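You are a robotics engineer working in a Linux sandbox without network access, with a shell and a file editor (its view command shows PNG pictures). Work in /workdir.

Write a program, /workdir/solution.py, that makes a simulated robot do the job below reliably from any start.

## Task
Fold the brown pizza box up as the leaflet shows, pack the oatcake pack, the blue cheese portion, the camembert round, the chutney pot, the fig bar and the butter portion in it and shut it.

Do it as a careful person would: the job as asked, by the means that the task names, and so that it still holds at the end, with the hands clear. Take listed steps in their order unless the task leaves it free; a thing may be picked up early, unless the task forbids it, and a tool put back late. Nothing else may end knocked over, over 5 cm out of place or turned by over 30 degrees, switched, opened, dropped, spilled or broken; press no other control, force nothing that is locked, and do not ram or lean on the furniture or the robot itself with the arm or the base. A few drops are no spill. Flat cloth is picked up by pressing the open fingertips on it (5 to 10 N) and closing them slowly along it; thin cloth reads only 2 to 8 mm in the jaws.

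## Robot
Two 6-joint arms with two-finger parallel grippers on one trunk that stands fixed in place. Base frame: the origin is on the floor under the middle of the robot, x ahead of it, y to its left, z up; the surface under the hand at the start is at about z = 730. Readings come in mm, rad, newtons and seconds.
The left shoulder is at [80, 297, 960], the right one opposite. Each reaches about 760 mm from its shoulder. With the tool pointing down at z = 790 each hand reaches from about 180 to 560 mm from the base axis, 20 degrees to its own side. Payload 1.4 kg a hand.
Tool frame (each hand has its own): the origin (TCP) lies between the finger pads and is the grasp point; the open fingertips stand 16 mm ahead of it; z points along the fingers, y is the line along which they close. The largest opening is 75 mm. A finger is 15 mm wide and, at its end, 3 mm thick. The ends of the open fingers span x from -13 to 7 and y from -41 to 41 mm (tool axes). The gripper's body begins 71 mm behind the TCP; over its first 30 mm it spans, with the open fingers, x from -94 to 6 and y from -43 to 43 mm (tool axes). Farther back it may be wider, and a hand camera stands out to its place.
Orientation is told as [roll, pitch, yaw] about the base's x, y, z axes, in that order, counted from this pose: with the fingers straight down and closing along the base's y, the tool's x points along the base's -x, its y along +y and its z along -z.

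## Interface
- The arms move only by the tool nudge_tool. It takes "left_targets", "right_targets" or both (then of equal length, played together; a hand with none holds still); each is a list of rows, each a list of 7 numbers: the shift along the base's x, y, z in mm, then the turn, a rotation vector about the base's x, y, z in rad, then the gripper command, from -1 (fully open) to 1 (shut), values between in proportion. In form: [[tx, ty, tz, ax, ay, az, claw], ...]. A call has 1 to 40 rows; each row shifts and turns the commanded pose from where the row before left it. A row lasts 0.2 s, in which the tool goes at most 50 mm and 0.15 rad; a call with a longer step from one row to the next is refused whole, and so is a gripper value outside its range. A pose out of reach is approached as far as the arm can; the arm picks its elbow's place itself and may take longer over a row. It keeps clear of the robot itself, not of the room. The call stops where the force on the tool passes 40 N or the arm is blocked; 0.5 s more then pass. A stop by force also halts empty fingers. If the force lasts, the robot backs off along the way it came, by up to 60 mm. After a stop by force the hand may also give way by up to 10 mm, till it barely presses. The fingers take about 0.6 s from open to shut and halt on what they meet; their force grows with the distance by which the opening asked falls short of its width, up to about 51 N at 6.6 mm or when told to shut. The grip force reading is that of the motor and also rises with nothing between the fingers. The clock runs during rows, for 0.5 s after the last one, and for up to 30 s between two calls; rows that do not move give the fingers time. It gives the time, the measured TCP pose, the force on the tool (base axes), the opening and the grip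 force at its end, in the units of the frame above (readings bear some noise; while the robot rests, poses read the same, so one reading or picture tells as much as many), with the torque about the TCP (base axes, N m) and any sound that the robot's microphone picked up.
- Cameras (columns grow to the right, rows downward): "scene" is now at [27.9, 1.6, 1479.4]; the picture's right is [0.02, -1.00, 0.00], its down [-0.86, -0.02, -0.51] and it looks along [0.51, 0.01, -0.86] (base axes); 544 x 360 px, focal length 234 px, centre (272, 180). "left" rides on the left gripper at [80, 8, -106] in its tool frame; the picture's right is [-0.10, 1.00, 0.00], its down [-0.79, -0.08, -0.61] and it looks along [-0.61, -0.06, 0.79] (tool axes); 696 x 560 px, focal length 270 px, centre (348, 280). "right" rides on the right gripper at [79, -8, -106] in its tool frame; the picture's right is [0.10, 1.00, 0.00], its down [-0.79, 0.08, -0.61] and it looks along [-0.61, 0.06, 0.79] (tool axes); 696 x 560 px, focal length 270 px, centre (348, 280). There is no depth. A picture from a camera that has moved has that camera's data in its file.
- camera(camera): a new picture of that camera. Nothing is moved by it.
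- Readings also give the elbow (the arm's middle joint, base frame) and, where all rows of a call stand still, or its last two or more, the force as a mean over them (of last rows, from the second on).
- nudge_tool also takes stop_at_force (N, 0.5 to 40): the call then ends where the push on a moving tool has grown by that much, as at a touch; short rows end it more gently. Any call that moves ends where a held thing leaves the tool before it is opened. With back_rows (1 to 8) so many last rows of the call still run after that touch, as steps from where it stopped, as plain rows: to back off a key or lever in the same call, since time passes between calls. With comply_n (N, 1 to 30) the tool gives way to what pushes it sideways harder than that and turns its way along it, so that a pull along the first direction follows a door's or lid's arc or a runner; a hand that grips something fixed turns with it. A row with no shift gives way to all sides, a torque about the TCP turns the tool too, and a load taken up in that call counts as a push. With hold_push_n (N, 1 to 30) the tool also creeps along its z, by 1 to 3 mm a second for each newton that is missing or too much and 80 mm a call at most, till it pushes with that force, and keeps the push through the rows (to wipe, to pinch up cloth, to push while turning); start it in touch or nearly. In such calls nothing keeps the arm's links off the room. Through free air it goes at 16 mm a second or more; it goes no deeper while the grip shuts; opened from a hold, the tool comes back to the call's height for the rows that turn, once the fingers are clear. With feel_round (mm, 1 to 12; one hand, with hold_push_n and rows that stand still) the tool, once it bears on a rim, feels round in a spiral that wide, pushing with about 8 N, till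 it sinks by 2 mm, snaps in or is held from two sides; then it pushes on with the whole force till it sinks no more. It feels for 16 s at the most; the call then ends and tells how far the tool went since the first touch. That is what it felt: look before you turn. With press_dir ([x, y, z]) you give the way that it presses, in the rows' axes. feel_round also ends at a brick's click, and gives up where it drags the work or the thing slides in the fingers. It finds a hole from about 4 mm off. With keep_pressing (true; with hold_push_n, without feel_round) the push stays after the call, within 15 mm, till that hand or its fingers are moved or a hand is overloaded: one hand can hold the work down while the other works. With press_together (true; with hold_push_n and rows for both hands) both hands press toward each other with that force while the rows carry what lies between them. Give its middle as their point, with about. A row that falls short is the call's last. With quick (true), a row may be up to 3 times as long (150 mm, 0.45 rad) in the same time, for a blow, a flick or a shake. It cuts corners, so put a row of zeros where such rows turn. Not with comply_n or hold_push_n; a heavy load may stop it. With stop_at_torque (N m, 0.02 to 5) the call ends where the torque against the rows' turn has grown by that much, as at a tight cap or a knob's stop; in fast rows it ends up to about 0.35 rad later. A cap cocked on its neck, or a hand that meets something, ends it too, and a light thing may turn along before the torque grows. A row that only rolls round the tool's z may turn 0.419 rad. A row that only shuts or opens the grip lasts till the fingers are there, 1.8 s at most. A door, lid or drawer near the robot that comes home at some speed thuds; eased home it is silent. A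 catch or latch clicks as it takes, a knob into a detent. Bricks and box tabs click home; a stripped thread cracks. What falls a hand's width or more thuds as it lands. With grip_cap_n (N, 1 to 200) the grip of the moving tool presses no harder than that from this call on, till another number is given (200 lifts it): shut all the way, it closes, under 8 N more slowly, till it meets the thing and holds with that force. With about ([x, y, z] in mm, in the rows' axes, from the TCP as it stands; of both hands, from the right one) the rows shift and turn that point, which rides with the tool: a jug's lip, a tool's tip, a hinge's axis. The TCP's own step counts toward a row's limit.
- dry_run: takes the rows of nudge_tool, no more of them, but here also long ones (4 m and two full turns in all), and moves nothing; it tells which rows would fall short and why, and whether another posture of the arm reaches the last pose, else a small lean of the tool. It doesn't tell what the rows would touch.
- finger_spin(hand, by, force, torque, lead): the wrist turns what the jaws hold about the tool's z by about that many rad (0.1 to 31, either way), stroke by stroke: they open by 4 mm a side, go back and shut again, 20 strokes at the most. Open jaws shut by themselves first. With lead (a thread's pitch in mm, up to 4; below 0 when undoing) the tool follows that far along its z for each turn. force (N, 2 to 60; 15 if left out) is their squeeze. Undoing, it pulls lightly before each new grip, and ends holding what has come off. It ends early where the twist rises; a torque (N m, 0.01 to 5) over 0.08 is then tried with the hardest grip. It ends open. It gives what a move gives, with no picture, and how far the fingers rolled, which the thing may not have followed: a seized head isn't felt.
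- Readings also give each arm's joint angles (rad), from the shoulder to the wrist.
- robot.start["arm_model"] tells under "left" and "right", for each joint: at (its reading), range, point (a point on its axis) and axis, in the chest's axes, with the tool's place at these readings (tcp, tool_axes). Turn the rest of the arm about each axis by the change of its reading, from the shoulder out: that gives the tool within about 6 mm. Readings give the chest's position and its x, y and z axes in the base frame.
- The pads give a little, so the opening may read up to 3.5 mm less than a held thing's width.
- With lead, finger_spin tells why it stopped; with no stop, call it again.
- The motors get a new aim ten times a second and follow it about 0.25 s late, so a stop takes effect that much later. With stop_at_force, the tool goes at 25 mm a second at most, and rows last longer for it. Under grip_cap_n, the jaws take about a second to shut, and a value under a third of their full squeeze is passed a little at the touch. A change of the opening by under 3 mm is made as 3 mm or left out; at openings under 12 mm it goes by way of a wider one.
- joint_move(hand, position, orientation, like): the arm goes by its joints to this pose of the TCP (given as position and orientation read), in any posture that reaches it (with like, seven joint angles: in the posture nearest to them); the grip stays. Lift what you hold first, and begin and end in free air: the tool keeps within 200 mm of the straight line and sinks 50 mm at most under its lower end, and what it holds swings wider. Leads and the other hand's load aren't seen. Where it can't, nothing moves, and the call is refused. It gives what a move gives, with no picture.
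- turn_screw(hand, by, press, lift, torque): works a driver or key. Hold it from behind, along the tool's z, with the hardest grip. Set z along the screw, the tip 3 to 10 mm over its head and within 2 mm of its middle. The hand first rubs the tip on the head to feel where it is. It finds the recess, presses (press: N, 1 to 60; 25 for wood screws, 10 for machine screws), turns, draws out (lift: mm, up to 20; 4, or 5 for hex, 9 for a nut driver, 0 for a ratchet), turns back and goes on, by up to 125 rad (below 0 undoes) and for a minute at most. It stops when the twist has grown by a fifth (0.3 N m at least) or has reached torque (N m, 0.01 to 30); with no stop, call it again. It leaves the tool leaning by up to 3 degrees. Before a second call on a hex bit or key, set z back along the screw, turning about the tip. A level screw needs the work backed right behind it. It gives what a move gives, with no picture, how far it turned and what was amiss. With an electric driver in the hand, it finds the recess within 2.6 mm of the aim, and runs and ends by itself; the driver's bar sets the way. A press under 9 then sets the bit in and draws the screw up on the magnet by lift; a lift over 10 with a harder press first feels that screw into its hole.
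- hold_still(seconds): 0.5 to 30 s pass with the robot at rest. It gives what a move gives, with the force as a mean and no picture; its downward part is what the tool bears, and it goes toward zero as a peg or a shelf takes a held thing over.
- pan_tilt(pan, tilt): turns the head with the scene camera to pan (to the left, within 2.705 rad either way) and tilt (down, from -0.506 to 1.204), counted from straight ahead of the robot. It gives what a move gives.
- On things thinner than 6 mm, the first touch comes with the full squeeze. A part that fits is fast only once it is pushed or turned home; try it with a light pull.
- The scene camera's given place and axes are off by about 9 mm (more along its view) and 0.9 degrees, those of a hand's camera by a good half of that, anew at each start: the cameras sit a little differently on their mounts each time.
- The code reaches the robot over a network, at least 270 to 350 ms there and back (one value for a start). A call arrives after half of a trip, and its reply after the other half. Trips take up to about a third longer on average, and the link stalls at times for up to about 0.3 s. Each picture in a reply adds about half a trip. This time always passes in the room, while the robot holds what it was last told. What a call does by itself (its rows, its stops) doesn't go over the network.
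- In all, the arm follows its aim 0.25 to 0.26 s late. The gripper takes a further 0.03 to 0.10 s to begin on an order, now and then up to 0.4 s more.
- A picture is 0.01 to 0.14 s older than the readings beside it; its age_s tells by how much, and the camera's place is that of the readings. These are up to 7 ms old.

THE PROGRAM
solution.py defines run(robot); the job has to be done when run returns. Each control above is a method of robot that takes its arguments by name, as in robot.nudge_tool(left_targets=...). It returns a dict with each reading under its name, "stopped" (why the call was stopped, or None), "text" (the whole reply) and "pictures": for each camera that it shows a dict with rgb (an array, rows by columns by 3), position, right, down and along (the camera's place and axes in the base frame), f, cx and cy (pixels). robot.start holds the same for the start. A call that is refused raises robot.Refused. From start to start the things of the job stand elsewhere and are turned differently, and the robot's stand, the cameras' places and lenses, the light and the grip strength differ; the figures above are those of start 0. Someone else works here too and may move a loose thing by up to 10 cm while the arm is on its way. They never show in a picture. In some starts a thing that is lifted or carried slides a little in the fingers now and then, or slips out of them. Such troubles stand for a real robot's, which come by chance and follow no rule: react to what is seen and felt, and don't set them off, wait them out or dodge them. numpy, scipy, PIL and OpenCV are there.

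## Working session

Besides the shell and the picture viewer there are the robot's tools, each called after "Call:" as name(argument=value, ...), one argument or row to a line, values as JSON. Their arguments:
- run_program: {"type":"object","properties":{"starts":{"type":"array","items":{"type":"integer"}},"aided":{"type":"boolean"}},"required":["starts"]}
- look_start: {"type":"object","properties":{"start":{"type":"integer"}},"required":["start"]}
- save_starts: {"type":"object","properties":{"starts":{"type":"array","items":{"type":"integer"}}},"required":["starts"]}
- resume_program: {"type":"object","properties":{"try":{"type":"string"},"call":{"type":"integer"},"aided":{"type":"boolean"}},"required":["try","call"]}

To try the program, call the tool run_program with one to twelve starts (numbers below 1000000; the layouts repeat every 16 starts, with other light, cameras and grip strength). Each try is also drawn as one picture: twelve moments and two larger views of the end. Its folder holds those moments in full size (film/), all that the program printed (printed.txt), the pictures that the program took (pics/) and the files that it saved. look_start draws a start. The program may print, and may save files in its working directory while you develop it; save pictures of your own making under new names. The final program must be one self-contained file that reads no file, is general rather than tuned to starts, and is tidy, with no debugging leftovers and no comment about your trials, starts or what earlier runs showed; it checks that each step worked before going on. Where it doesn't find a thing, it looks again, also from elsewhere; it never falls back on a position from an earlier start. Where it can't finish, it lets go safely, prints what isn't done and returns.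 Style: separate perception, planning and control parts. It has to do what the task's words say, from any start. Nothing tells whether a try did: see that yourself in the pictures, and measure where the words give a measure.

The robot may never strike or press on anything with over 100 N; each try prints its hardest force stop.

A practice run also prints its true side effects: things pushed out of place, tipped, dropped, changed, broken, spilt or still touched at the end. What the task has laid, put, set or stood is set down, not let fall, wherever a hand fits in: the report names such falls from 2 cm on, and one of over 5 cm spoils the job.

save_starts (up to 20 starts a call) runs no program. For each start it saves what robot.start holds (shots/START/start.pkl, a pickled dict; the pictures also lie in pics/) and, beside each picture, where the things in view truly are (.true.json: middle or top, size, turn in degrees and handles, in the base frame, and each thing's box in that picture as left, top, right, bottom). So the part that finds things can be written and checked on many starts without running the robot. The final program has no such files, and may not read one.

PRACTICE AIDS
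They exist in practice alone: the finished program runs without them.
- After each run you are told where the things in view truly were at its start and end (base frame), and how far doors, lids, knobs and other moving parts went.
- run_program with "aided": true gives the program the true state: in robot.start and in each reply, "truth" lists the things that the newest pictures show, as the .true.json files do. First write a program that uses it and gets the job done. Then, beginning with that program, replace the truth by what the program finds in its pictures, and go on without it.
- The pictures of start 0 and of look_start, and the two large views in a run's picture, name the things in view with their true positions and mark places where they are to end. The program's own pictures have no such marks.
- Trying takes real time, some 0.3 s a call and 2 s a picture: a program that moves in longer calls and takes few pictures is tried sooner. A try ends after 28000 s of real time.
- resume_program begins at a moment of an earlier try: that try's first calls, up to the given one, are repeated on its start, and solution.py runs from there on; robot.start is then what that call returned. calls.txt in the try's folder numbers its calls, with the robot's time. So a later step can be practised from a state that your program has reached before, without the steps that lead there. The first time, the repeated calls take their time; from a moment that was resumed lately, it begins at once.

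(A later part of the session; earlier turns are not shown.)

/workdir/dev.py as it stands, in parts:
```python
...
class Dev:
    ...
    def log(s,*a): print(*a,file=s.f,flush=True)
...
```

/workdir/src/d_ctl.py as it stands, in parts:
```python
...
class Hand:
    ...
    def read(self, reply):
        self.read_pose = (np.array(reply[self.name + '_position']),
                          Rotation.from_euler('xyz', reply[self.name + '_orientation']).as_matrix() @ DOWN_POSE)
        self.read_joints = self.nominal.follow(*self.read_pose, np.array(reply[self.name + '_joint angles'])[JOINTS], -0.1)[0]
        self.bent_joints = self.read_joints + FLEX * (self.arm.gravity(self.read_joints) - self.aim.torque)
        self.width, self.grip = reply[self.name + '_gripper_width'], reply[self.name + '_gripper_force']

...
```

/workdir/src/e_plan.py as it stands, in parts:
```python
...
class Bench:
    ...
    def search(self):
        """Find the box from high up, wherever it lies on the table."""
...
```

```bash
cd /workdir; cat lg.sh; cat x1.py; W=220 ./lg.sh 067_start144 "front wall" | cut -c1-230 | head -90
```

```text
#!/bin/bash
# lg.sh RUN_startK 'step words' [max lines] : log of a step
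awk -v w="$2" '/^#/{on=index($0,w)>0} on&&!/taken/' /workdir/runs/$1/log.txt | sed 's/ r([-0-9 ]*)//g; s/-0\b/0/g; s/  */ /g' | cut -c1-${W:-150} | head -${3:-40}
def last_looks(D):
    if D.t<1690 and D.bench.belief.angle('lid')>25:
        D.bench.belief.set_angle('lid',90,5); D.bench.belief.set_angle('back',90,3); D.bench.doubts={}
        with suppress(Interrupted): D.bench.search()
def drop_test(D):
    put,done=Packer.set_down,[]
    def set_down(s,hand,tip,R):
        if len(s.packed)==(1,2,3)[this_start()%3] and not done:
            done.append(1); D.log(' > TESTDROP'); hand.go(width=75); hand.rest(3); s.body.play(cap=200); raise Interrupted('test drop')
        return put(s,hand,tip,R)
    Packer.set_down=set_down
def batch(robot):
    dev_run(robot,limit=1700,tries={'roll':3,'shut':2,'raise':4},last=last_looks,patch=drop_test if this_start() in (143,147,151,3) else None)
# roll the front wall n=157 t=454 cpu=16
 158 461s R(-33 -19 78) e(-3 1 -4) f(0 0 2) w60 g0 | [419 -241 -1]
 159 462s | [419 -241 -1]
 160 look29 r ok 0.81/75 (416 -240 0) err(-3 1 1) FFE-5 | [419 -241 -1]
 > grip_side far side -10 6
 161 468s R(94 -9 26) e(0 1 3) f(0 0 -1) w3 g51 | front=0 FS=92 [419 -241 -1]
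 162 471s R(95 -9 74) e(1 1 -2) f(-1 0 3) w30 g0 | FS=89 [419 -241 -1]
 163 473s R(-34 -19 78) e(-4 1 -4) f(0 0 1) w60 g0 | [419 -241 -1]
 164 475s | [419 -241 -1]
 165 look30 r ok 0.81/76 (416 -240 0) err(-3 1 1) FFE-5 | [419 -241 -1]
 > grip_side near side -45 0 22
 166 480s R(-97 -45 20) e(-3 0 -3) f(-1 0 4) w2 g51 | NS=90 [419 -241 -1]
 167 483s L(-9 226 69) e(-4 1 -3) f(0 1 2) w0 g39 R(-98 -45 19) e(-4 0 -4) f(-2 2 -11) w2 g51 | [401 -180 0]
 168 485s R(-98 -45 19) e(-4 0 -4) f(-2 2 -11) w2 g52 | [401 -180 0]
 169 look31 r ok 0.79/44 (396 -179 0) err(-5 1 0) inner-6 | [401 -180 0]
 170 487s R(-94 -45 19) e(-4 0 -4) f(-2 2 -11) w2 g51 | [401 -180 0]
 171 look32 l ok 0.71/79 (396 -180 0) err(-5 0 0) inner-5 | [401 -180 0]
 > sweep
 172 491s L(-6 172 9) e(-1 2 1) f(0 -4 -1) w0 g39 | front=5 rim=8 inner=32 [400 -180 -1]
 173 493s L(2 151 25) e(7 8 3) f(0 -7 2) w0 g40 | front=24 inner=25 [402 -183 -2]
 174 494s L(4 119 52) e(9 -7 16) f(-1 -4 0) w0 g39 | front=69 rim=4 inner=21 [402 -185 -3]
 175 496s L(3 97 56) e(8 -5 16) f(-1 -6 -5) w0 g39 | front=91 FFE=91 [402 -185 -3]
 176 498s R(-94 -47 20) e(-4 -2 -3) f(0 5 1) w2 g51 | [402 -186 -3]
 177 500s L(3 95 57) e(8 -7 17) f(-1 -3 -4) w0 g39 R(-97 -47 19) e(-7 -2 -4) f(-1 2 -15) w2 g51 | NS=92 [403 -138 -4]
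 178 501s R(-97 -47 19) e(-7 -2 -4) f(-1 2 -15) w2 g51 | [403 -138 -4]
 179 look33 r ok 0.83/25 (399 -137 -3) err(-4 1 1) FFE-8 | [403 -138 -4]
 > sweep
 180 504s L(0 93 75) e(5 -7 17) f(-2 -2 0) w24 g0 | [403 -138 -4]
 181 505s L(-3 84 84) e(2 -8 16) f(-1 -3 -2) w42 g0 | rim=6 inner=27 [403 -138 -4]
 182 507s L(-4 75 82) e(1 -5 10) f(0 -4 -3) w50 g1 | rim=10 inner=35 [403 -138 -4]
 183 508s L(-3 72 75) e(2 0 9) f(1 -7 -4) w53 g3 | rim=13 inner=44 [403 -138 -4]
 184 510s L(0 88 68) e(5 -3 6) f(-1 -2 -3) w22 g2 | rim=8 inner=31 [403 -142 -5]
 185 511s L(0 87 66) e(5 -2 8) f(-1 -5 -11) w23 g4 | rim=11 inner=35 [403 -142 -5]
 186 513s L(1 80 58) e(6 -7 4) f(-1 -4 -11) w34 g3 | rim=46 inner=45 [403 -142 -5]
 187 514s L(1 77 51) e(6 -7 3) f(-1 -5 -14) w32 g4 | rim=67 [403 -142 -5]
 188 516s L(-3 75 32) e(2 -6 -6) f(-1 -1 -12) w26 g4 | rim=69 inner=80 [403 -142 -5]
 189 518s L(-9 76 5) e(-4 -2 -17) f(-1 0 -1) w22 g3 | front=89 rim=75 inner=90 [403 -142 -5]
 > seat_tabs
 190 520s L(-10 63 13) e(-5 -13 -3) f(0 3 1) w40 g3 | front=86 rim=64 inner=74 [402 -141 -4]
 191 523s L(-12 95 11) e(-7 -1 -1) f(1 -1 -1) w9 g51 | front=90 inner=117 [402 -139 -4]
```

```bash
cd /workdir; W=200 ./lg.sh 067_start144 "front wall" 200 | sed -n 40,130p
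```

```text
 191 523s L(-12 95 11) e(-7 -1 -1) f(1 -1 -1) w9 g51 | front=90 inner=117 [402 -139 -4]
 192 526s L(-11 95 6) e(-6 -1 0) f(0 -1 -20) w10 g14 | [402 -139 -4]
 193 531s L(-8 67 15) e(-3 -9 -1) f(0 1 -1) w40 g1 | front=86 rim=51 inner=90 [401 -139 -3]
 194 534s L(-10 96 13) e(-5 0 1) f(0 -1 -3) w8 g51 | front=91 rim=58 inner=121 [402 -138 -3]
 195 537s L(-9 95 4) e(-4 -1 -2) f(0 -1 -18) w9 g9 | rim=63 inner=117 [402 -138 -3]
 196 541s L(-6 70 25) e(-1 -6 9) f(0 0 -4) w40 g0 | front=85 rim=48 inner=92 [401 -136 -2]
 197 544s L(-7 98 25) e(-2 2 13) f(0 -2 -6) w9 g51 | front=91 rim=58 inner=121 [401 -136 -2]
 198 547s L(-5 97 5) e(0 1 -1) f(0 -1 -23) w10 g13 | rim=64 inner=115 [401 -136 -2]
 199 551s L(-5 69 11) e(0 -7 -5) f(0 1 2) w40 g0 | front=85 rim=49 inner=92 [401 -136 -2]
 200 555s L(-6 97 10) e(-1 1 -2) f(0 -1 -2) w8 g51 | front=91 rim=57 inner=122 [401 -136 -3]
 201 557s L(-5 97 4) e(0 1 -2) f(0 -1 -17) w9 g10 | rim=61 inner=119 [401 -136 -3]
 202 561s L(-6 70 18) e(-1 -6 2) f(0 1 -1) w38 g2 | front=86 rim=46 inner=97 [401 -135 -2]
 203 564s L(-6 98 17) e(-1 2 5) f(0 -2 -3) w9 g51 | front=91 rim=58 inner=122 [401 -136 -3]
 204 567s L(-4 97 4) e(1 1 -2) f(0 -1 -18) w10 g11 | rim=63 inner=117 [401 -136 -3]
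 205 571s L(-5 70 15) e(0 -6 -1) f(0 1 -1) w39 g1 | front=86 rim=49 inner=93 [401 -136 -3]
 206 574s L(-7 97 13) e(-2 1 1) f(0 -2 -3) w8 g51 | front=91 rim=57 inner=122 [402 -136 -3]
 207 578s L(-7 97 9) e(-2 1 3) f(0 -1 -25) w9 g18 | rim=61 inner=119 [402 -136 -3]
 208 582s L(-3 94 75) e(2 -2 -1) f(-1 1 2) w75 g0 | front=52 rim=39 inner=73 FFE=87 [402 -136 -3]
 209 586s L(-134 499 201) e(-4 -1 1) f(1 0 1) w75 g0 | [402 -136 -3]
 210 589s R(-83 -43 74) e(4 -1 -2) f(-2 -2 7) w40 g0 | NS=84 [404 -135 -2]
# roll the front wall n=210 t=589 cpu=17
 211 592s R(-31 -19 76) e(-1 1 -6) f(-1 0 2) w60 g0 | [404 -135 -2]
 212 593s | [404 -135 -2]
 213 look34 r ok 0.74/41 (399 -137 -3) err(-5 -2 -1) NS+6 | [404 -135 -2]
 > grip_side far side -10 6
 214 598s R(95 -11 26) e(1 -1 3) f(0 0 0) w3 g51 | FS=92 FFE=89 [404 -133 -3]
 215 601s R(95 -11 72) e(1 -1 -4) f(-1 0 4) w30 g0 | FS=89 FFE=87 [404 -133 -3]
 216 604s R(-34 -21 79) e(-4 -1 -3) f(0 0 1) w60 g0 | [404 -133 -3]
 217 605s | [404 -133 -3]
 218 look35 r ok 0.85/64 (398 -135 -4) err(-6 -2 -1) NS+6 | [404 -133 -3]
 > grip_side near side -45 0 22
 219 610s R(-99 -48 20) e(-5 -3 -3) f(0 -1 5) w2 g51 | NS=91 [397 -132 -4]
 220 614s L(-6 225 70) e(-1 0 -2) f(0 0 1) w0 g40 R(-97 -41 20) e(-3 4 -3) f(-1 1 -10) w2 g51 | [402 -174 -1]
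 221 615s R(-97 -41 20) e(-3 4 -3) f(-1 1 -10) w2 g50 | [402 -174 -1]
 222 look36 r ok 0.96/55 (398 -174 -1) err(-4 0 0) | [402 -174 -1]
 > sweep
 223 619s L(-5 164 13) e(0 -6 5) f(0 0 0) w0 g39 | [402 -174 -1]
 224 621s L(-1 130 41) e(4 -13 19) f(0 -1 1) w0 g39 | front=58 [402 -174 -1]
 225 622s L(-1 116 51) e(4 -10 15) f(-1 -2 2) w0 g39 | front=76 [402 -174 -1 t1]
 226 624s L(-1 100 53) e(4 -2 13) f(0 -7 -5) w0 g39 | front=91 FFE=91 [402 -174 -1]
 > sweep
 227 626s L(0 89 76) e(5 -11 18) f(-1 -2 -1) w24 g0 | [402 -175 -1]
 228 628s L(-1 82 90) e(4 -10 22) f(-1 -3 -4) w42 g0 | front=88 [402 -175 -1]
 229 629s L(0 74 95) e(5 -6 23) f(0 -7 -6) w50 g0 | front=91 [402 -175 -1]
 230 631s L(1 71 98) e(6 -1 32) f(1 -11 -8) w52 g0 | rim=43 NFE=104 FFE=103 [402 -176 -1]
 231 632s L(-5 88 73) e(0 -3 11) f(0 -3 -4) w21 g0 | NFE=97 FFE=97 [403 -179 -2]
 232 634s L(-4 87 72) e(1 -2 14) f(0 -6 -14) w20 g0 | [403 -179 -2]
 233 636s L(6 80 81) e(11 -7 27) f(0 -9 -16) w32 g0 | NFE=95 FFE=95 [403 -179 -2]
 STOP 234 stopped in row 3 (left hand): the held thing left the tool; the commanded pose is now the measured one
 234 638s L(2 79 45) e(7 -5 -3) f(-2 -3 -12) w31 g4 | front=84 rim=49 inner=90 NFE=89 FFE=89 [403 -179 -2]
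 235 640s L(0 79 42) e(5 -5 -6) f(-1 -2 -10) w31 g4 R(-94 -49 20) e(-3 2 -3) f(-1 2 -14) w2 g51 | [403 -179 -2]
 STOP 236 stopped in row 4 (left hand): the held thing left the tool; the commanded pose is now the measured one
 236 642s L(-2 74 24) e(3 -7 -14) f(-1 1 -8) w27 g10 | front=88 rim=55 inner=102 [403 -178 -2]
 237 644s L(-6 76 21) e(-1 -5 -17) f(-1 2 -6) w27 g9 R(-95 -48 21) e(-4 2 -3) f(-1 2 -14) w2 g51 | [403 -178 -2]
 238 647s L(-8 76 5) e(-3 -2 -17) f(-1 0 -1) w23 g1 | inner=107 [402 -178 -2]
 > seat_tabs
 239 649s L(-8 65 14) e(-3 -11 -2) f(1 1 -1) w40 g3 | front=84 rim=47 inner=90 [402 -177 -2 t1]
 240 652s L(-11 96 8) e(-6 0 -4) f(0 -1 -2) w9 g51 | front=91 rim=57 inner=122 [401 -175 -1]
 241 655s L(-10 95 4) e(-5 -1 -2) f(1 -1 -21) w9 g13 | rim=61 inner=119 [401 -175 -1]
 242 659s L(-8 67 14) e(-3 -9 -2) f(0 1 -2) w40 g0 | front=85 rim=46 inner=93 [401 -175 -1]
 243 662s L(-10 96 7) e(-5 0 -5) f(0 -1 -1) w8 g50 | front=91 rim=57 inner=122 [401 -175 -1]
 244 665s L(-9 95 4) e(-4 -1 -2) f(0 -1 -19) w9 g10 | rim=61 inner=118 [401 -175 -1]
 245 670s L(-8 71 11) e(-3 -5 -5) f(0 1 0) w41 g0 | front=87 rim=51 inner=98 [400 -174 -1]
 246 673s L(-8 97 11) e(-3 1 -1) f(0 -1 -2) w9 g51 | front=91 rim=57 inner=122 [400 -174 -1]
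 247 676s L(-8 95 5) e(-3 -1 -1) f(0 -1 -24) w10 g15 | rim=61 inner=119 [400 -174 -1]
 248 680s L(-8 68 8) e(-3 -8 -8) f(0 2 2) w39 g0 | front=85 rim=46 inner=95 [400 -174 -1]
 249 683s L(-11 98 5) e(-6 2 -7) f(0 -1 0) w8 g51 | front=91 rim=57 inner=122 [400 -173 -1 t1]
 250 686s L(-11 97 4) e(-6 1 -2) f(0 -1 -16) w9 g12 | rim=60 inner=119 [400 -173 -1]
 251 690s L(-9 70 17) e(-4 -6 1) f(0 1 -1) w40 g1 | front=86 rim=45 inner=98 [399 -173 -1]
 252 693s L(-9 98 17) e(-4 2 5) f(1 -2 -5) w9 g51 | front=91 rim=57 inner=122 [400 -173 -1]
 253 696s L(-9 97 5) e(-4 1 -1) f(0 -1 -19) w10 g9 | rim=65 inner=115 [400 -173 -1]
 254 700s L(-6 70 14) e(-1 -6 -2) f(0 1 -1) w40 g0 | front=85 rim=48 inner=93 [399 -172 -1]
 255 703s L(-7 97 12) e(-2 1 0) f(0 -2 -4) w8 g51 | front=91 rim=57 inner=122 [399 -173 -1]
 STOP 256 stopped in row 12 (left hand): the force on the tool passed its limit at 40 N (the readings are from after the stop); the commande
 256 706s L(-5 96 9) e(0 0 3) f(0 -1 -24) w9 g14 | rim=61 inner=118 [399 -173 -1]
 257 708s R(-97 -45 20) e(0 1 0) f(-1 3 -15) w2 g51 | [399 -173 -1]
 258 712s L(-8 106 57) e(-1 8 -19) f(-1 0 9) w75 g0 | front=52 rim=39 inner=73 FFE=87 [399 -173 -1]
 > regain left
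 259 713s | [399 -173 -1]
 260 717s L(-111 542 201) e(-5 0 1) f(1 0 2) w75 g0 | [399 -173 -1]
 261 720s R(-95 -46 75) e(2 0 -1) f(-1 -1 3) w40 g0 | NS=84 [399 -173 -1]
# roll the front wall n=261 t=720 cpu=18
 > regain right
 262 721s | [399 -173 -1]
 263 724s R(-30 -19 82) e(0 1 0) f(0 -1 -2) w60 g0 | [399 -173 -1]
 264 725s | [399 -173 -1]
 265 look37 r ok 0.80/50 (397 -175 -1) err(-2 -2 0) NS+6 | [399 -173 -1]
 > grip_side far side -10 6
 266 730s R(94 -10 29) e(0 0 6) f(1 0 -2) w3 g51 | FS=92 FFE=89 [402 -173 -1]
 267 733s R(95 -11 75) e(1 -1 -1) f(-1 0 3) w30 g0 | FS=89 FFE=87 [402 -173 -1]
 268 736s R(-30 -20 83) e(0 0 1) f(0 0 -1) w60 g0 | [402 -173 -1]
```

```bash
cd /workdir; for k in 142 143 145 146 147 148 149 150 152; do echo == $k; W=170 ./lg.sh 067_start$k "front wall" 200 | awk '/> sweep/{n++} n>=2' | sed -n '7,17p' | cut -c1-150; done 2>&1 | head -110
```

```text
== 142
 211 578s L(0 87 63) e(5 -2 5) f(0 -5 -10) w22 g4 | rim=12 [451 -159 -3]
 212 580s L(1 82 60) e(6 -5 6) f(-1 -6 -13) w34 g4 | rim=31 inner=38 NFE=93 FFE=93 [451 -159 -3]
 213 582s L(-3 76 39) e(2 -8 -9) f(-2 -1 -10) w32 g5 | front=88 rim=96 NFE=90 FFE=90 [450 -159 -3]
 STOP 214 stopped in row 4 (left hand): the held thing left the tool; the commanded pose is now the measured one
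 214 584s L(-3 73 31) e(2 -8 -7) f(-1 0 -11) w26 g4 | inner=54 [450 -159 -3]
 215 586s L(-5 74 26) e(0 -7 -12) f(-1 1 -10) w26 g5 R(-94 -47 22) e(1 1 -1) f(-1 3 -16) w2 g55 | [450 -159 -3]
 216 589s L(-6 72 10) e(-1 -6 -12) f(0 0 -4) w22 g48 | rim=92 inner=69 [450 -159 -3]
 > seat_tabs
 217 590s L(-6 60 21) e(-1 -16 5) f(0 2 -2) w40 g2 | rim=86 inner=53 [450 -159 -3]
 218 593s L(-7 88 20) e(-2 -8 8) f(1 -1 -5) w8 g55 | rim=69 inner=111 [450 -158 -3]
 EXTRA 219 heard click, click
== 143
 194 529s L(1 87 63) e(6 -2 5) f(-1 -4 -10) w23 g4 | rim=12 [449 -133 -2]
 195 530s L(2 80 53) e(7 -7 -1) f(-2 -4 -11) w34 g3 | rim=57 inner=39 NFE=93 [449 -133 -2]
 196 532s L(0 77 41) e(5 -7 -7) f(-2 -3 -13) w32 g6 | rim=92 [449 -133 -2]
 STOP 197 stopped in row 4 (left hand): the held thing left the tool; the commanded pose is now the measured one
 197 534s L(0 73 32) e(5 -8 -6) f(-1 -1 -13) w26 g5 | rim=97 inner=52 NFE=90 FFE=90 [448 -133 -2]
 198 536s L(-2 75 27) e(3 -6 -11) f(-1 0 -9) w26 g5 R(-93 -44 24) e(2 1 1) f(-1 3 -17) w2 g57 | front=89 inner=55 [448 -133 -2]
 199 539s L(-4 73 14) e(1 -5 -8) f(-1 0 -3) w24 g3 | inner=64 [448 -132 -2]
 > seat_tabs
 200 540s L(-4 62 22) e(1 -14 6) f(0 2 1) w40 g1 | rim=88 inner=50 [448 -132 -2]
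 201 544s L(-6 90 21) e(-1 -6 9) f(0 -1 -4) w8 g57 | rim=69 inner=111 [448 -132 -2]
 EXTRA 202 heard click, click
== 145
 197 537s L(-2 87 65) e(3 -2 7) f(0 -5 -11) w22 g4 | rim=18 inner=26 [403 -205 -4]
 198 539s L(0 80 54) e(5 -7 0) f(-1 -4 -10) w34 g4 | rim=66 inner=33 [403 -205 -4]
 199 540s L(-2 77 42) e(3 -7 -6) f(-2 -3 -12) w32 g5 | rim=98 [403 -205 -4]
 STOP 200 stopped in row 4 (left hand): the held thing left the tool; the commanded pose is now the measured one
 200 543s L(-2 73 35) e(3 -8 -3) f(-1 -1 -13) w26 g5 | inner=49 FFE=92 [403 -205 -4]
 201 545s L(-4 75 29) e(1 -6 -9) f(-1 0 -11) w26 g5 R(-93 -47 22) e(-6 -5 -2) f(-1 4 -22) w2 g60 | NFE=91 [403 -205 -4]
 202 547s L(-7 75 16) e(-2 -3 -6) f(0 -1 -7) w24 g11 | inner=58 [403 -205 -4]
 > seat_tabs
 203 549s L(-8 64 10) e(-3 -12 -6) f(0 2 2) w40 g0 | front=88 rim=95 inner=48 FFE=90 [402 -204 -3]
 204 552s L(-12 96 8) e(-7 0 -4) f(1 -1 -3) w9 g60 | front=90 rim=69 inner=111 [402 -202 -3]
 EXTRA 205 heard click, click
== 146
 192 516s L(1 85 65) e(6 -4 7) f(-1 -3 -10) w23 g4 | rim=13 inner=32 [443 -138 -3]
 193 517s L(2 77 53) e(7 -10 -1) f(-2 -3 -10) w34 g5 | rim=60 inner=43 [443 -138 -3]
 194 519s L(1 75 41) e(6 -9 -7) f(-2 -3 -13) w32 g9 | rim=98 inner=33 [443 -138 -3]
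 STOP 195 stopped in row 4 (left hand): the held thing left the tool; the commanded pose is now the measured one
 195 521s L(1 70 38) e(6 -11 0) f(-1 -2 -14) w28 g4 | inner=44 [442 -138 -3]
 196 523s L(-3 73 31) e(3 -8 -7) f(-1 0 -11) w26 g5 R(-95 -46 19) e(-5 -2 -4) f(-1 3 -14) w2 g53 | inner=51 [442 -138 -2]
 STOP 197 stopped in row 6 (left hand): the held thing left the tool; the commanded pose is now the measured one
 197 526s L(-10 78 9) e(-5 0 -13) f(1 -2 -8) w22 g5 | inner=62 [442 -138 -2]
 198 528s L(-1 70 20) e(4 -8 -2) f(0 -1 -7) w22 g5 R(-95 -46 19) e(-5 -2 -4) f(-1 3 -15) w2 g53 | [442 -138 -2]
 > seat_tabs
 199 530s L(-13 67 5) e(-8 -9 -11) f(0 3 5) w40 g2 | front=89 inner=59 [441 -136 -2]
== 147
 185 499s L(-1 84 65) e(4 -5 7) f(-1 -4 -11) w23 g4 | rim=18 inner=29 [406 -169 -3]
 186 501s L(0 80 62) e(5 -7 8) f(-1 -5 -12) w34 g3 | rim=38 inner=35 NFE=93 [406 -169 -3]
 STOP 187 stopped in row 3 (left hand): the held thing left the tool; the commanded pose is now the measured one
 187 503s L(-1 73 45) e(4 -11 -3) f(-1 1 -9) w32 g5 | rim=97 NFE=91 [406 -169 -3]
 188 505s L(-3 74 41) e(2 -10 -7) f(-1 1 -8) w32 g5 R(-93 -46 22) e(-1 -3 -1) f(-1 4 -19) w2 g50 | FFE=90 [406 -169 -3]
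 189 507s L(-5 72 29) e(0 -9 -9) f(-1 1 -9) w26 g6 | inner=52 [406 -169 -3]
 190 509s L(-4 70 14) e(1 -8 -8) f(0 -1 -5) w24 g6 | inner=61 [406 -169 -3]
 > seat_tabs
 191 511s L(-4 61 21) e(1 -15 5) f(0 2 -1) w40 g1 | front=88 rim=92 inner=48 [406 -169 -3]
 192 514s L(-6 90 21) e(-1 -6 9) f(0 -1 -6) w9 g53 | front=90 rim=72 inner=108 [405 -168 -2]
 STOP 193 stopped in row 9 (left hand): the force on the tool passed its limit at 40 N (the readings are from after the stop); the commanded
== 148
 212 571s L(-2 87 65) e(3 -2 7) f(0 -5 -11) w23 g4 | rim=14 [445 -160 -3]
 213 572s L(-1 80 56) e(4 -7 2) f(-1 -4 -12) w34 g3 | rim=58 inner=37 [445 -160 -3]
 214 574s L(-3 74 41) e(2 -10 -7) f(-1 -2 -12) w33 g9 | rim=97 [445 -160 -3]
 215 576s L(-6 72 29) e(-1 -9 -9) f(-1 1 -11) w27 g5 | inner=52 [445 -160 -3]
 STOP 216 stopped in row 6 (left hand): the held thing left the tool; the commanded pose is now the measured one
 216 579s L(-5 69 14) e(0 -9 -8) f(0 0 -5) w23 g1 | rim=90 inner=71 [445 -160 -3]
 217 581s L(-6 69 11) e(-1 -9 -11) f(0 0 -4) w23 g4 R(-94 -46 22) e(0 0 0) f(-1 3 -16) w2 g50 | [445 -160 -3]
 > seat_tabs
 218 583s L(-8 61 12) e(-3 -15 -4) f(0 3 3) w41 g2 | front=88 rim=85 inner=62 [444 -159 -2]
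 219 586s L(-9 89 11) e(-4 -7 -1) f(0 0 -2) w9 g50 | front=90 rim=68 inner=112 [444 -158 -2]
 EXTRA 220 heard click, click
== 149
 214 554s L(-4 86 64) e(1 -3 6) f(-1 -3 -11) w23 g4 | rim=12 inner=33 [405 -138 -3]
 215 556s L(-3 79 54) e(2 -8 0) f(-2 -3 -12) w34 g4 | rim=55 inner=41 [405 -138 -3]
 STOP 216 stopped in row 3 (left hand): the held thing left the tool; the commanded pose is now the measured one
 216 558s L(-3 74 42) e(2 -10 -6) f(-2 -1 -12) w32 g6 | rim=97 inner=35 [405 -138 -3]
 217 560s L(-4 75 40) e(1 -9 -8) f(-1 -1 -10) w32 g5 R(-93 -45 21) e(-2 -3 -2) f(-1 3 -18) w2 g50 | [405 -138 -3]
 218 562s L(-7 73 28) e(-2 -8 -10) f(-1 0 -10) w26 g6 | inner=52 [405 -138 -3]
 219 564s L(-8 69 15) e(-3 -9 -7) f(0 0 -4) w24 g9 | inner=60 [405 -138 -3]
 > seat_tabs
 220 566s L(-6 59 21) e(-1 -17 5) f(0 2 0) w40 g1 | front=88 rim=93 inner=47 [405 -138 -3]
 221 568s L(-8 88 21) e(-3 -8 9) f(1 -1 -5) w8 g50 | front=90 rim=69 inner=111 [405 -138 -3]
 STOP 222 stopped in row 9 (left hand): the force on the tool passed its limit at 40 N (the readings are from after the stop); the commanded
== 150
 193 513s L(0 88 66) e(5 -1 8) f(0 -5 -11) w22 g4 | rim=14 inner=30 [442 -158 -4]
 194 514s L(1 81 55) e(6 -6 1) f(-1 -5 -12) w34 g8 | rim=58 inner=39 [442 -158 -4]
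 195 516s L(0 79 41) e(5 -5 -7) f(-1 -4 -14) w32 g8 | rim=98 inner=32 NFE=90 FFE=90 [442 -158 -4]
 STOP 196 stopped in row 4 (left hand): the held thing left the tool; the commanded pose is now the measured one
 196 518s L(0 75 33) e(5 -6 -5) f(-1 -1 -12) w26 g6 | inner=51 [442 -158 -4]
 197 520s L(-2 76 29) e(3 -5 -9) f(-1 -1 -11) w26 g6 R(-94 -49 22) e(-5 -6 -1) f(-1 4 -20) w2 g56 | [442 -158 -4]
 198 522s L(-3 73 15) e(2 -5 -7) f(-1 -1 -6) w24 g11 | inner=59 [442 -158 -4]
 > seat_tabs
 199 524s L(-8 62 10) e(-3 -14 -6) f(0 3 2) w40 g1 | front=88 rim=93 inner=47 [441 -158 -4]
 200 527s L(-12 95 6) e(-7 -1 -6) f(0 -1 -1) w9 g56 | front=90 rim=70 inner=110 [441 -156 -3]
 201 530s L(-11 94 5) e(-6 -2 -1) f(0 -1 -21) w9 g14 | rim=79 inner=102 [441 -156 -3]
== 152
 176 485s L(-1 87 63) e(4 -2 5) f(-1 -5 -11) w23 g4 | rim=15 [406 -186 -2]
 177 487s L(0 86 63) e(5 -1 9) f(0 -9 -14) w34 g3 | rim=20 inner=27 NFE=97 FFE=97 [406 -186 -2]
 178 488s L(-1 77 52) e(4 -7 4) f(-1 -4 -14) w31 g4 | rim=73 NFE=100 FFE=100 [406 -186 -2]
 STOP 179 stopped in row 4 (left hand): the held thing left the tool; the commanded pose is now the measured one
 179 490s L(1 71 44) e(6 -10 6) f(0 -3 -16) w25 g6 | rim=96 inner=34 NFE=93 FFE=92 [406 -186 -2]
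 180 492s L(-3 73 32) e(2 -8 -6) f(-1 -1 -13) w25 g6 R(-95 -49 22) e(-1 -3 -1) f(-1 4 -18) w2 g58 | inner=50 [406 -186 -2]
 STOP 181 stopped in row 4 (left hand): the held thing left the tool; the commanded pose is now the measured one
 181 494s L(-3 71 19) e(2 -7 -3) f(-5 5 -5) w24 g3 | inner=59 NFE=91 FFE=90 [406 -186 -2]
 STOP 182 stopped in row 8 (left hand): the held thing left the tool; the commanded pose is now the measured one
 182 497s L(-3 71 15) e(2 -7 -7) f(-1 1 -3) w23 g2 R(-92 -49 23) e(1 -3 0) f(-1 4 -19) w2 g58 | inner=64 [406 -186 -2]
 183 499s L(-4 71 14) e(1 -7 -8) f(-1 0 -4) w23 g2 R(-95 -49 22) e(-1 -3 -1) f(-1 4 -18) w2 g58 | [405 -186 -2]
```

```bash
cd /workdir; grep -h '^#' runs/067_start144/log.txt | awk '{$NF="";print}' | cut -c1-50 | paste -sd'|' | cut -c1-1500; for k in 142 143 144 145 146 147 148 149 150 151 152 153; do echo "== $k: $(W=300 ./lg.sh 067_start$k "strip" 200 | grep -o '> [a-z_]*\|inner=[-0-9]*\|rim=[-0-9]*' | paste -sd' ')"; done
```

```text
# find the things n=0 t=0 |# fold the near side up n=19 t=36 |# fold the near side up n=23 t=52 |# fold the near side up n=33 t=76 |# fold the near side up n=44 t=101 |# fold the near side up n=54 t=137 |# fold the far side up n=57 t=140 |# fold the far side up n=65 t=161 |# fold the far side up n=74 t=182 |# fold the far side up n=82 t=214 |# turn the near ears in n=85 t=217 |# turn the near ears in n=104 t=292 |# lift the front strip n=110 t=307 |# lift the front strip n=118 t=330 |# lift the front strip n=127 t=352 |# turn the far ears in n=130 t=356 |# turn the far ears in n=151 t=440 |# roll the front wall n=157 t=454 |# roll the front wall n=210 t=589 |# roll the front wall n=261 t=720 |# END n=319 t=858 base=0 front=49 rim=38 inner=73 
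== 142: > lift rim=16 inner=25 rim=3 inner=6 > roll_up rim=12 inner=19 inner=44 rim=2 inner=18
== 143: > lift rim=15 inner=25 rim=2 inner=7 > roll_up rim=11 inner=20 inner=44 rim=1 inner=17
== 144: > lift rim=14 inner=28 rim=1 inner=8 > roll_up rim=10 inner=22 inner=48 rim=0 inner=21
== 145: > lift rim=21 inner=17 rim=4 inner=3 > roll_up rim=14 inner=15 rim=17 inner=38 rim=4 inner=15
== 146: > lift rim=15 inner=26 rim=2 inner=7 > roll_up rim=9 inner=20 inner=45 rim=1 inner=18
== 147: > lift rim=20 inner=21 rim=4 inner=6 > roll_up rim=14 inner=17 inner=42 rim=4 inner=16
== 148: > lift rim=18 inner=24 rim=4 inner=6 > roll_up rim=13 inner=19 inner=44 rim=3 inner=17
== 149: > lift rim=14 inner=27 rim=1 inner=7 > roll_up rim=11 inner=21 inner=45 rim=0 inner=18
== 150: > lift rim=18 inner=22 rim=3 inner=5 > roll_up rim=12 inner=18 inner=43 rim=3 inner=17
== 151: > lift rim=20 inner=19 rim=4 inner=3 > roll_up rim=16 inner=13 inner=38 rim=4 inner=14
== 152: > lift rim=18 inner=24 rim=3 inner=6 > lift rim=12 inner=37 rim=3 inner=14
== 153: > lift rim=25 inner=16 rim=7 inner=1 > lift rim=19 inner=31 rim=6 inner=9 > roll_up rim=15 inner=23 rim=18 inner=46 rim=6 inner=20
```

```bash
cd /workdir; W=170 ./lg.sh 067_start153 "front wall" 200 | sed -n 12,62p
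```

```text
 237 613s R(-93 -43 24) e(1 2 1) f(0 0 -3) w2 g57 | NS=90 [421 -314 0]
 238 617s L(-8 226 70) e(-3 1 -2) f(0 -1 0) w0 g44 R(-92 -44 25) e(2 1 2) f(-1 3 -20) w2 g56 | [407 -286 0]
 239 618s R(-92 -44 25) e(2 1 2) f(-1 3 -20) w2 g58 | [407 -286 0]
 240 look39 r ok 0.74/35 (400 -285 0) err(-7 1 0) NFE-5 | [407 -286 0]
 241 620s R(-93 -47 24) e(2 1 1) f(-1 3 -20) w2 g57 | [407 -286 0]
 242 look40 l ok 0.75/101 (401 -286 0) err(-6 0 0) NFE-5 | [407 -286 0]
 > sweep
 243 624s L(-4 171 11) e(1 1 3) f(0 -3 -1) w0 g44 | front=4 rim=15 inner=28 [407 -286 0]
 244 625s L(0 149 32) e(5 6 10) f(1 -8 0) w0 g44 | front=29 rim=18 [407 -287 0]
 245 627s L(-2 113 62) e(3 -13 26) f(0 -3 0) w0 g44 | front=72 rim=15 inner=23 [407 -287 0]
 246 628s L(1 89 65) e(6 -13 25) f(0 -4 -4) w0 g43 | front=90 inner=25 [407 -287 -1]
 247 630s R(-92 -48 24) e(2 0 1) f(0 5 -5) w2 g56 | rim=17 [407 -287 -1]
 248 632s L(0 87 65) e(5 -15 25) f(0 -3 -4) w0 g43 R(-94 -48 24) e(0 -1 2) f(0 3 -21) w2 g57 | rim=20 inner=30 [403 -192 -1]
 249 634s R(-94 -48 24) e(0 -1 2) f(0 3 -21) w2 g57 | [403 -192 -1]
 250 look41 r ok 0.79/33 (400 -193 -1) err(-3 -1 0) NFE-5 | [403 -192 -1]
 > sweep
 251 636s L(-3 83 84) e(2 -17 26) f(0 -1 -1) w24 g0 | rim=14 inner=24 [403 -192 -1]
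 252 637s L(-4 77 97) e(1 -15 29) f(0 -3 -4) w41 g0 | [403 -192 -1]
 253 638s L(-3 72 102) e(2 -8 30) f(1 -8 -6) w50 g0 | inner=22 [403 -192 -1]
 254 640s L(-2 67 103) e(3 -5 37) f(2 -11 -7) w53 g0 | rim=27 NFE=110 FFE=110 [403 -192 -1]
 255 641s L(0 84 82) e(5 -7 20) f(0 -3 -5) w21 g0 | rim=19 inner=26 NFE=100 FFE=100 [404 -194 -2]
 256 643s L(0 82 80) e(5 -7 22) f(0 -6 -14) w21 g0 | rim=23 [404 -194 -2]
 257 644s L(1 75 87) e(6 -12 33) f(1 -9 -17) w32 g0 | rim=32 inner=30 [404 -194 -2]
 258 645s L(0 67 79) e(5 -17 31) f(1 -7 -18) w32 g0 | rim=70 inner=24 NFE=102 FFE=102 [404 -194 -2]
 259 647s L(1 63 67) e(6 -18 29) f(1 -6 -20) w24 g0 | rim=75 [404 -194 -2]
 260 650s L(1 60 54) e(6 -18 32) f(0 -2 -13) w22 g0 | [404 -194 -2]
 > seat_tabs
 261 651s L(0 73 47) e(5 -3 31) f(1 -1 -6) w40 g1 | front=52 rim=84 inner=29 NFE=90 FFE=88 [404 -194 -2]
 262 654s L(-1 136 45) e(4 40 33) f(0 -7 -14) w2 g57 | front=14 rim=65 inner=22 [404 -195 -2]
 263 657s L(-7 140 9) e(-2 44 3) f(-1 -5 -25) w5 g11 | front=0 rim=76 inner=29 NS=92 [404 -195 -2 t4]
 264 661s L(-5 104 9) e(0 28 -7) f(0 -3 -1) w40 g2 | front=20 rim=55 inner=21 [404 -195 -2]
 265 664s L(-5 123 34) e(0 27 22) f(1 -6 -10) w5 g57 | front=48 inner=-2 [404 -196 -2]
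 266 667s L(-4 138 4) e(1 42 -2) f(-1 -5 -20) w4 g7 | front=0 rim=90 inner=14 [404 -196 -2]
 267 671s L(-4 103 12) e(1 27 -4) f(0 -4 -2) w39 g2 | front=18 rim=66 [404 -196 -2]
 268 674s L(-5 138 17) e(0 42 5) f(0 -7 -6) w2 g57 | rim=81 inner=7 [404 -196 -2]
 269 677s L(-5 138 4) e(0 42 -2) f(-2 -4 -23) w3 g15 | front=0 rim=93 inner=12 [404 -196 -2]
 270 681s L(-5 103 10) e(0 27 -6) f(0 -4 -1) w40 g2 | front=11 rim=70 [404 -196 -2]
 271 684s L(-6 140 10) e(-1 44 -2) f(-1 -7 -4) w2 g57 | front=7 rim=84 inner=9 [404 -196 -2]
 272 687s L(-5 138 4) e(0 42 -2) f(-1 -5 -19) w3 g10 | front=0 rim=89 inner=12 [404 -196 -2]
 273 690s L(-5 102 10) e(0 26 -6) f(-1 -3 0) w41 g2 | front=16 rim=70 [404 -196 -2]
 274 693s L(-6 138 14) e(-1 42 2) f(-1 -7 -5) w2 g56 | front=14 rim=84 inner=6 [404 -196 -2]
 275 696s L(-5 138 4) e(0 42 -2) f(-1 -5 -20) w3 g12 | front=0 rim=94 inner=11 [404 -196 -2]
 276 700s L(-4 100 17) e(1 24 1) f(0 -4 -4) w41 g2 | front=18 rim=66 inner=13 [404 -196 -2]
 277 703s L(-4 139 17) e(1 43 5) f(0 -7 -6) w2 g57 | front=12 rim=76 [404 -196 -2]
 278 706s L(-5 139 4) e(0 43 -2) f(-2 -4 -25) w3 g18 | front=0 rim=88 [403 -196 -2]
 279 710s L(4 102 74) e(9 6 -2) f(-1 -1 -1) w75 g0 | front=24 rim=55 [403 -196 -2]
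 280 714s L(-115 559 199) e(-2 -1 -1) f(0 0 3) w75 g0 | [403 -196 -2]
 281 718s R(-86 -49 78) e(7 -2 2) f(-1 0 0) w40 g0 | NS=82 [404 -195 -1]
# roll the front wall n=281 t=718 cpu=21
 282 720s R(-30 -20 81) e(0 0 -1) f(0 0 -1) w60 g0 | [404 -195 -1]
 283 721s | [404 -195 -1]
```

```bash
cd /workdir; cat > /tmp/fu.py <<'E'
import re,glob,math,sys
for d in sorted(glob.glob('/workdir/runs/06[2347]_start*')):
    try: L=open(d+'/log.txt').read().split('\n')
    except: continue
    i=[k for k,l in enumerate(L) if '> sweep' in l]
    if not i: continue
    rows=[]
    for l in L[i[0]+1:]:
        if l.startswith('#') or '> seat_tabs' in l: break
        m=re.search(r'L\(\s*(-?\d+)\s+(-?\d+)\s+(-?\d+)\).*?f\(\s*(-?\d+)\s+(-?\d+)\s+(-?\d+)\)',l)
        if m and ' R(' not in l and 'taken' not in l: rows.append((list(map(int,m.groups())),l))
    box=re.findall(r'\[\s*(-?\d+)\s+(-?\d+)',rows[0][1])[-1]
    s=''
    for r,l in rows[:4]: s+='(%3d %2d r%2d f%3d%3d) '%(r[1],r[2],math.hypot(r[1]-99,r[2]),r[4],r[5])
    txt='\n'.join(l for r,l in rows)
    rim=max([0]+[int(x) for x in re.findall(r'rim=(\d+)',txt)]); inn=[int(x) for x in re.findall(r'inner=(\d+)',txt)]
    print(d[-12:].replace('_start',' '),box[1],s,'z',[r[2] for r,l in rows[4:10]],'rim',rim,'n',sum('# roll' in l for l in L))
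E
python3 /tmp/fu.py
```

```text
062 100 -156 (174 10 r75 f -4 -2) (148 29 r56 f -6  2) (123 46 r51 f -5  1) ( 95 53 r53 f -5 -3)  z [78, 83, 83, 76, 54, 22] rim 12 n 2
062 101 -180 (172  9 r73 f -4 -1) (147 28 r55 f -6  2) (119 52 r55 f -4  0) ( 97 56 r56 f -7 -5)  z [72, 79, 79, 74, 68, 65] rim 98 n 1
062 102 -239 (172  9 r73 f -3 -1) (150 26 r57 f -6  2) (119 53 r56 f -4  0) ( 99 57 r57 f -6 -4)  z [75, 83, 82, 74, 67, 65] rim 98 n 1
062 103 -200 (175  9 r76 f -4 -1) (149 29 r57 f -6  2) (122 51 r55 f -4  0) ( 97 56 r56 f -5 -4)  z [73, 81, 79, 75, 68, 65] rim 98 n 1
062 104 -182 (172  9 r73 f -3 -1) (148 27 r55 f -6  2) (117 52 r55 f -3  1) ( 98 54 r54 f -6 -4)  z [74, 82, 79, 74, 67, 64] rim 97 n 1
062 105 -287 (173 11 r74 f -5 -2) (148 32 r58 f -7  0) (122 53 r57 f -5  1) ( 99 55 r55 f -6 -4)  z [75, 82, 83, 75, 66, 63] rim 98 n 1
062 106 -295 (174 10 r75 f -5 -3) (156 21 r60 f -9  1) (126 51 r57 f -8 -1) (100 58 r58 f -7 -4)  z [82, 91, 85, 75, 69, 67] rim 97 n 1
062 109 -164 (171 10 r72 f -3 -1) (148 26 r55 f -6  2) (121 49 r53 f -4  1) ( 97 55 r55 f -6 -4)  z [74, 82, 82, 73, 65, 62] rim 98 n 1
/062 96 -176 (174  9 r75 f -5 -2) (154 25 r60 f -9  1) (120 51 r55 f -4  0) ( 96 56 r56 f -6 -4)  z [71, 79, 79, 73, 67, 64] rim 98 n 1
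/062 97 -288 (173 10 r74 f -4 -2) (148 32 r58 f -7  1) (119 55 r58 f -4  1) (100 57 r57 f -8 -4)  z [76, 83, 83, 75, 68, 66] rim 97 n 1
/062 98 -131 (172 10 r73 f -3 -1) (149 26 r56 f -6  2) (121 51 r55 f -4  0) ( 99 55 r55 f -7 -4)  z [67, 75, 77, 71, 66, 65] rim 97 n 1
/062 99 -165 (170 10 r71 f -3 -1) (154 23 r59 f -8  2) (125 48 r54 f -6 -1) ( 96 56 r56 f -6 -4)  z [70, 78, 78, 73, 68, 66] rim 94 n 1
063 112 -177 (174  9 r75 f -4 -2) (148 28 r56 f -6  1) (121 51 r55 f -4  0) ( 98 55 r55 f -6 -4)  z [68, 76, 78, 73, 67, 63] rim 97 n 1
063 113 -289 (173 11 r74 f -4 -2) (144 38 r58 f -7  0) (113 65 r66 f -3  0) ( 94 62 r62 f -6 -4)  z [82, 89, 85, 72, 66, 63] rim 97 n 1
063 114 -130 (171 12 r72 f -3  0) (151 27 r58 f -7  1) (124 49 r55 f -5  0) ( 98 55 r55 f -5 -4)  z [73, 80, 81, 71, 64, 62] rim 97 n 1
063 115 -163 (172  7 r73 f -3 -1) (149 25 r55 f -7  2) (121 50 r54 f -5 -1) ( 97 55 r55 f -7 -5)  z [67, 75, 75, 70, 67, 64] rim 97 n 1
063 116 -155 (172 11 r73 f -4 -1) (147 30 r56 f -6  2) (119 52 r55 f -4  0) ( 98 55 r55 f -7 -4)  z [67, 75, 75, 71, 66, 62] rim 97 n 1
063 117 -179 (172 10 r73 f -4 -1) (146 28 r54 f -5  3) (119 52 r55 f -4  0) ( 97 57 r57 f -6 -4)  z [70, 77, 79, 75, 69, 66] rim 96 n 1
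063 118 -239 (172 11 r73 f -4 -1) (149 29 r57 f -6  2) (118 53 r56 f -3  1) ( 99 56 r56 f -7 -4)  z [82, 90, 86, 75, 68, 66] rim 97 n 1
063 119 -200 (173 10 r74 f -4 -1) (149 32 r59 f -7  1) (119 53 r56 f -3  1) ( 97 56 r56 f -6 -4)  z [76, 84, 83, 75, 67, 65] rim 97 n 1
063 120 -180 (173  9 r74 f -4 -2) (150 27 r57 f -8  1) (119 54 r57 f -5 -1) ( 97 58 r58 f -7 -5)  z [68, 76, 76, 71, 69, 67] rim 96 n 1
063 121 -284 (170 10 r71 f -3 -1) (150 28 r58 f -7  1) (117 56 r58 f -4  1) ( 99 58 r58 f -8 -4)  z [85, 97, 102, 104, 80, 79] rim 97 n 1
063 122 -294 (172  9 r73 f -4 -2) (148 29 r56 f -7  1) (119 53 r56 f -4  1) (100 55 r55 f -8 -4)  z [81, 88, 86, 73, 66, 64] rim 97 n 1
063 123 -164 (171  9 r72 f -3 -1) (149 26 r56 f -7  2) (122 50 r55 f -6 -1) ( 96 56 r56 f -6 -5)  z [73, 80, 80, 75, 66, 64] rim 96 n 1
064 128 -178 (174  8 r75 f -4 -1) (154 23 r59 f -9  1) (121 50 r54 f -5  0) ( 96 56 r56 f -6 -4)  z [69, 78, 77, 72, 68, 64] rim 98 n 1
064 129 -292 (176  9 r77 f -5 -2) (145 33 r56 f -6  1) (114 60 r61 f -3  0) ( 94 59 r59 f -5 -3)  z [74, 81, 81, 76, 65, 62] rim 98 n 1
064 130 -129 (173  9 r74 f -3 -1) (149 26 r56 f -6  2) (126 48 r55 f -6 -1) ( 99 55 r55 f -6 -4)  z [72, 78, 80, 76, 55, 22] rim 15 n 2
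064 131 -163 (171 10 r72 f -4 -2) (148 27 r55 f -7  2) (121 51 r55 f -5 -1) ( 97 55 r55 f -7 -5)  z [71, 80, 80, 74, 66, 63] rim 95 n 1
064 132 -156 (174 10 r75 f -4 -1) (156 25 r62 f -9  2) (124 50 r55 f -5  0) ( 99 55 r55 f -7 -4)  z [67, 75, 74, 70, 68, 65] rim 96 n 1
064 133 -176 (170 11 r71 f -3 -1) (148 27 r55 f -6  2) (119 52 r55 f -4  0) ( 97 57 r57 f -7 -5)  z [73, 79, 82, 74, 67, 65] rim 97 n 1
064 134 -239 (171 12 r72 f -3 -1) (148 33 r59 f -7  1) (114 61 r62 f -3  0) ( 95 58 r58 f -5 -4)  z [76, 83, 82, 71, 65, 63] rim 97 n 1
064 135 -199 (172 10 r73 f -3 -1) (149 28 r57 f -7  1) (121 53 r57 f -5 -1) ( 98 57 r57 f -6 -5)  z [77, 85, 82, 77, 69, 66] rim 98 n 1
064 136 -185 (172  9 r73 f -3 -2) (149 26 r56 f -7  1) (117 53 r55 f -4  0) ( 98 55 r55 f -8 -6)  z [77, 84, 82, 73, 67, 65] rim 97 n 1
064 137 -282 (174  9 r75 f -4 -2) (157 23 r62 f -9  1) (120 53 r57 f -4  1) ( 98 56 r56 f -5 -4)  z [71, 80, 79, 75, 68, 66] rim 97 n 1
064 140 -139 (171  9 r72 f -3 -1) (148 27 r55 f -6  2) (122 50 r55 f -5 -1) ( 98 55 r55 f -7 -5)  z [68, 76, 76, 71, 67, 64] rim 98 n 1
064 141 -166 (170 10 r71 f -3 -1) (148 25 r55 f -7  2) (121 48 r52 f -4  1) ( 97 54 r54 f -6 -3)  z [73, 81, 82, 73, 64, 61] rim 97 n 1
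067 142 -153 (172 10 r73 f -3 -1) (149 28 r57 f -6  2) (122 51 r55 f -5 -1) ( 98 54 r54 f -6 -4)  z [69, 77, 78, 73, 67, 63] rim 96 n 1
067 143 -127 (174  9 r75 f -4 -1) (155 25 r61 f -9  1) (125 47 r53 f -5  0) ( 98 54 r54 f -6 -4)  z [69, 77, 77, 72, 66, 63] rim 97 n 1
067 144 -180 (172  9 r73 f -4 -1) (151 25 r57 f -7  2) (119 52 r55 f -4  0) ( 97 56 r56 f -6 -5)  z [75, 84, 82, 75, 68, 66] rim 75 n 3
067 145 -289 (174 10 r75 f -4 -2) (148 32 r58 f -7  1) (116 61 r63 f -4  0) ( 97 58 r58 f -7 -4)  z [68, 76, 77, 72, 67, 65] rim 98 n 1
067 146 -131 (172 10 r73 f -3 -1) (146 30 r55 f -6  2) (119 51 r54 f -4  0) ( 98 55 r55 f -6 -4)  z [68, 77, 75, 71, 67, 65] rim 98 n 1
067 147 -162 (173  9 r74 f -4 -1) (150 26 r57 f -7  2) (120 52 r56 f -5 -1) ( 97 56 r56 f -7 -5)  z [68, 76, 78, 72, 68, 65] rim 97 n 1
067 148 -154 (174 10 r75 f -4 -1) (149 28 r57 f -7  2) (125 51 r57 f -7 -2) ( 98 57 r57 f -7 -5)  z [68, 76, 75, 72, 69, 65] rim 97 n 1
067 149 -182 (174  9 r75 f -4 -1) (150 26 r57 f -7  2) (122 48 r53 f -4  1) ( 96 56 r56 f -5 -4)  z [71, 80, 79, 75, 67, 64] rim 97 n 1
067 150 -240 (173  9 r74 f -4 -2) (149 29 r57 f -6  2) (118 53 r56 f -3  1) (100 56 r56 f -7 -5)  z [82, 89, 85, 75, 68, 66] rim 98 n 1
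067 151 -197 (173 10 r74 f -4 -2) (145 30 r54 f -5  2) (118 51 r54 f -3  1) ( 97 54 r54 f -6 -4)  z [77, 83, 82, 75, 66, 63] rim 98 n 1
067 152 -180 (174  7 r75 f -4 -1) (149 27 r56 f -7  1) (120 48 r52 f -4  2) (100 49 r49 f -6 -3)  z [77, 84, 81, 76, 67, 63] rim 96 n 1
067 153 -286 (171 11 r72 f -3 -1) (149 32 r59 f -8  0) (113 62 r63 f -3  0) ( 89 65 r65 f -4 -4)  z [84, 97, 102, 103, 82, 80] rim 75 n 3
```

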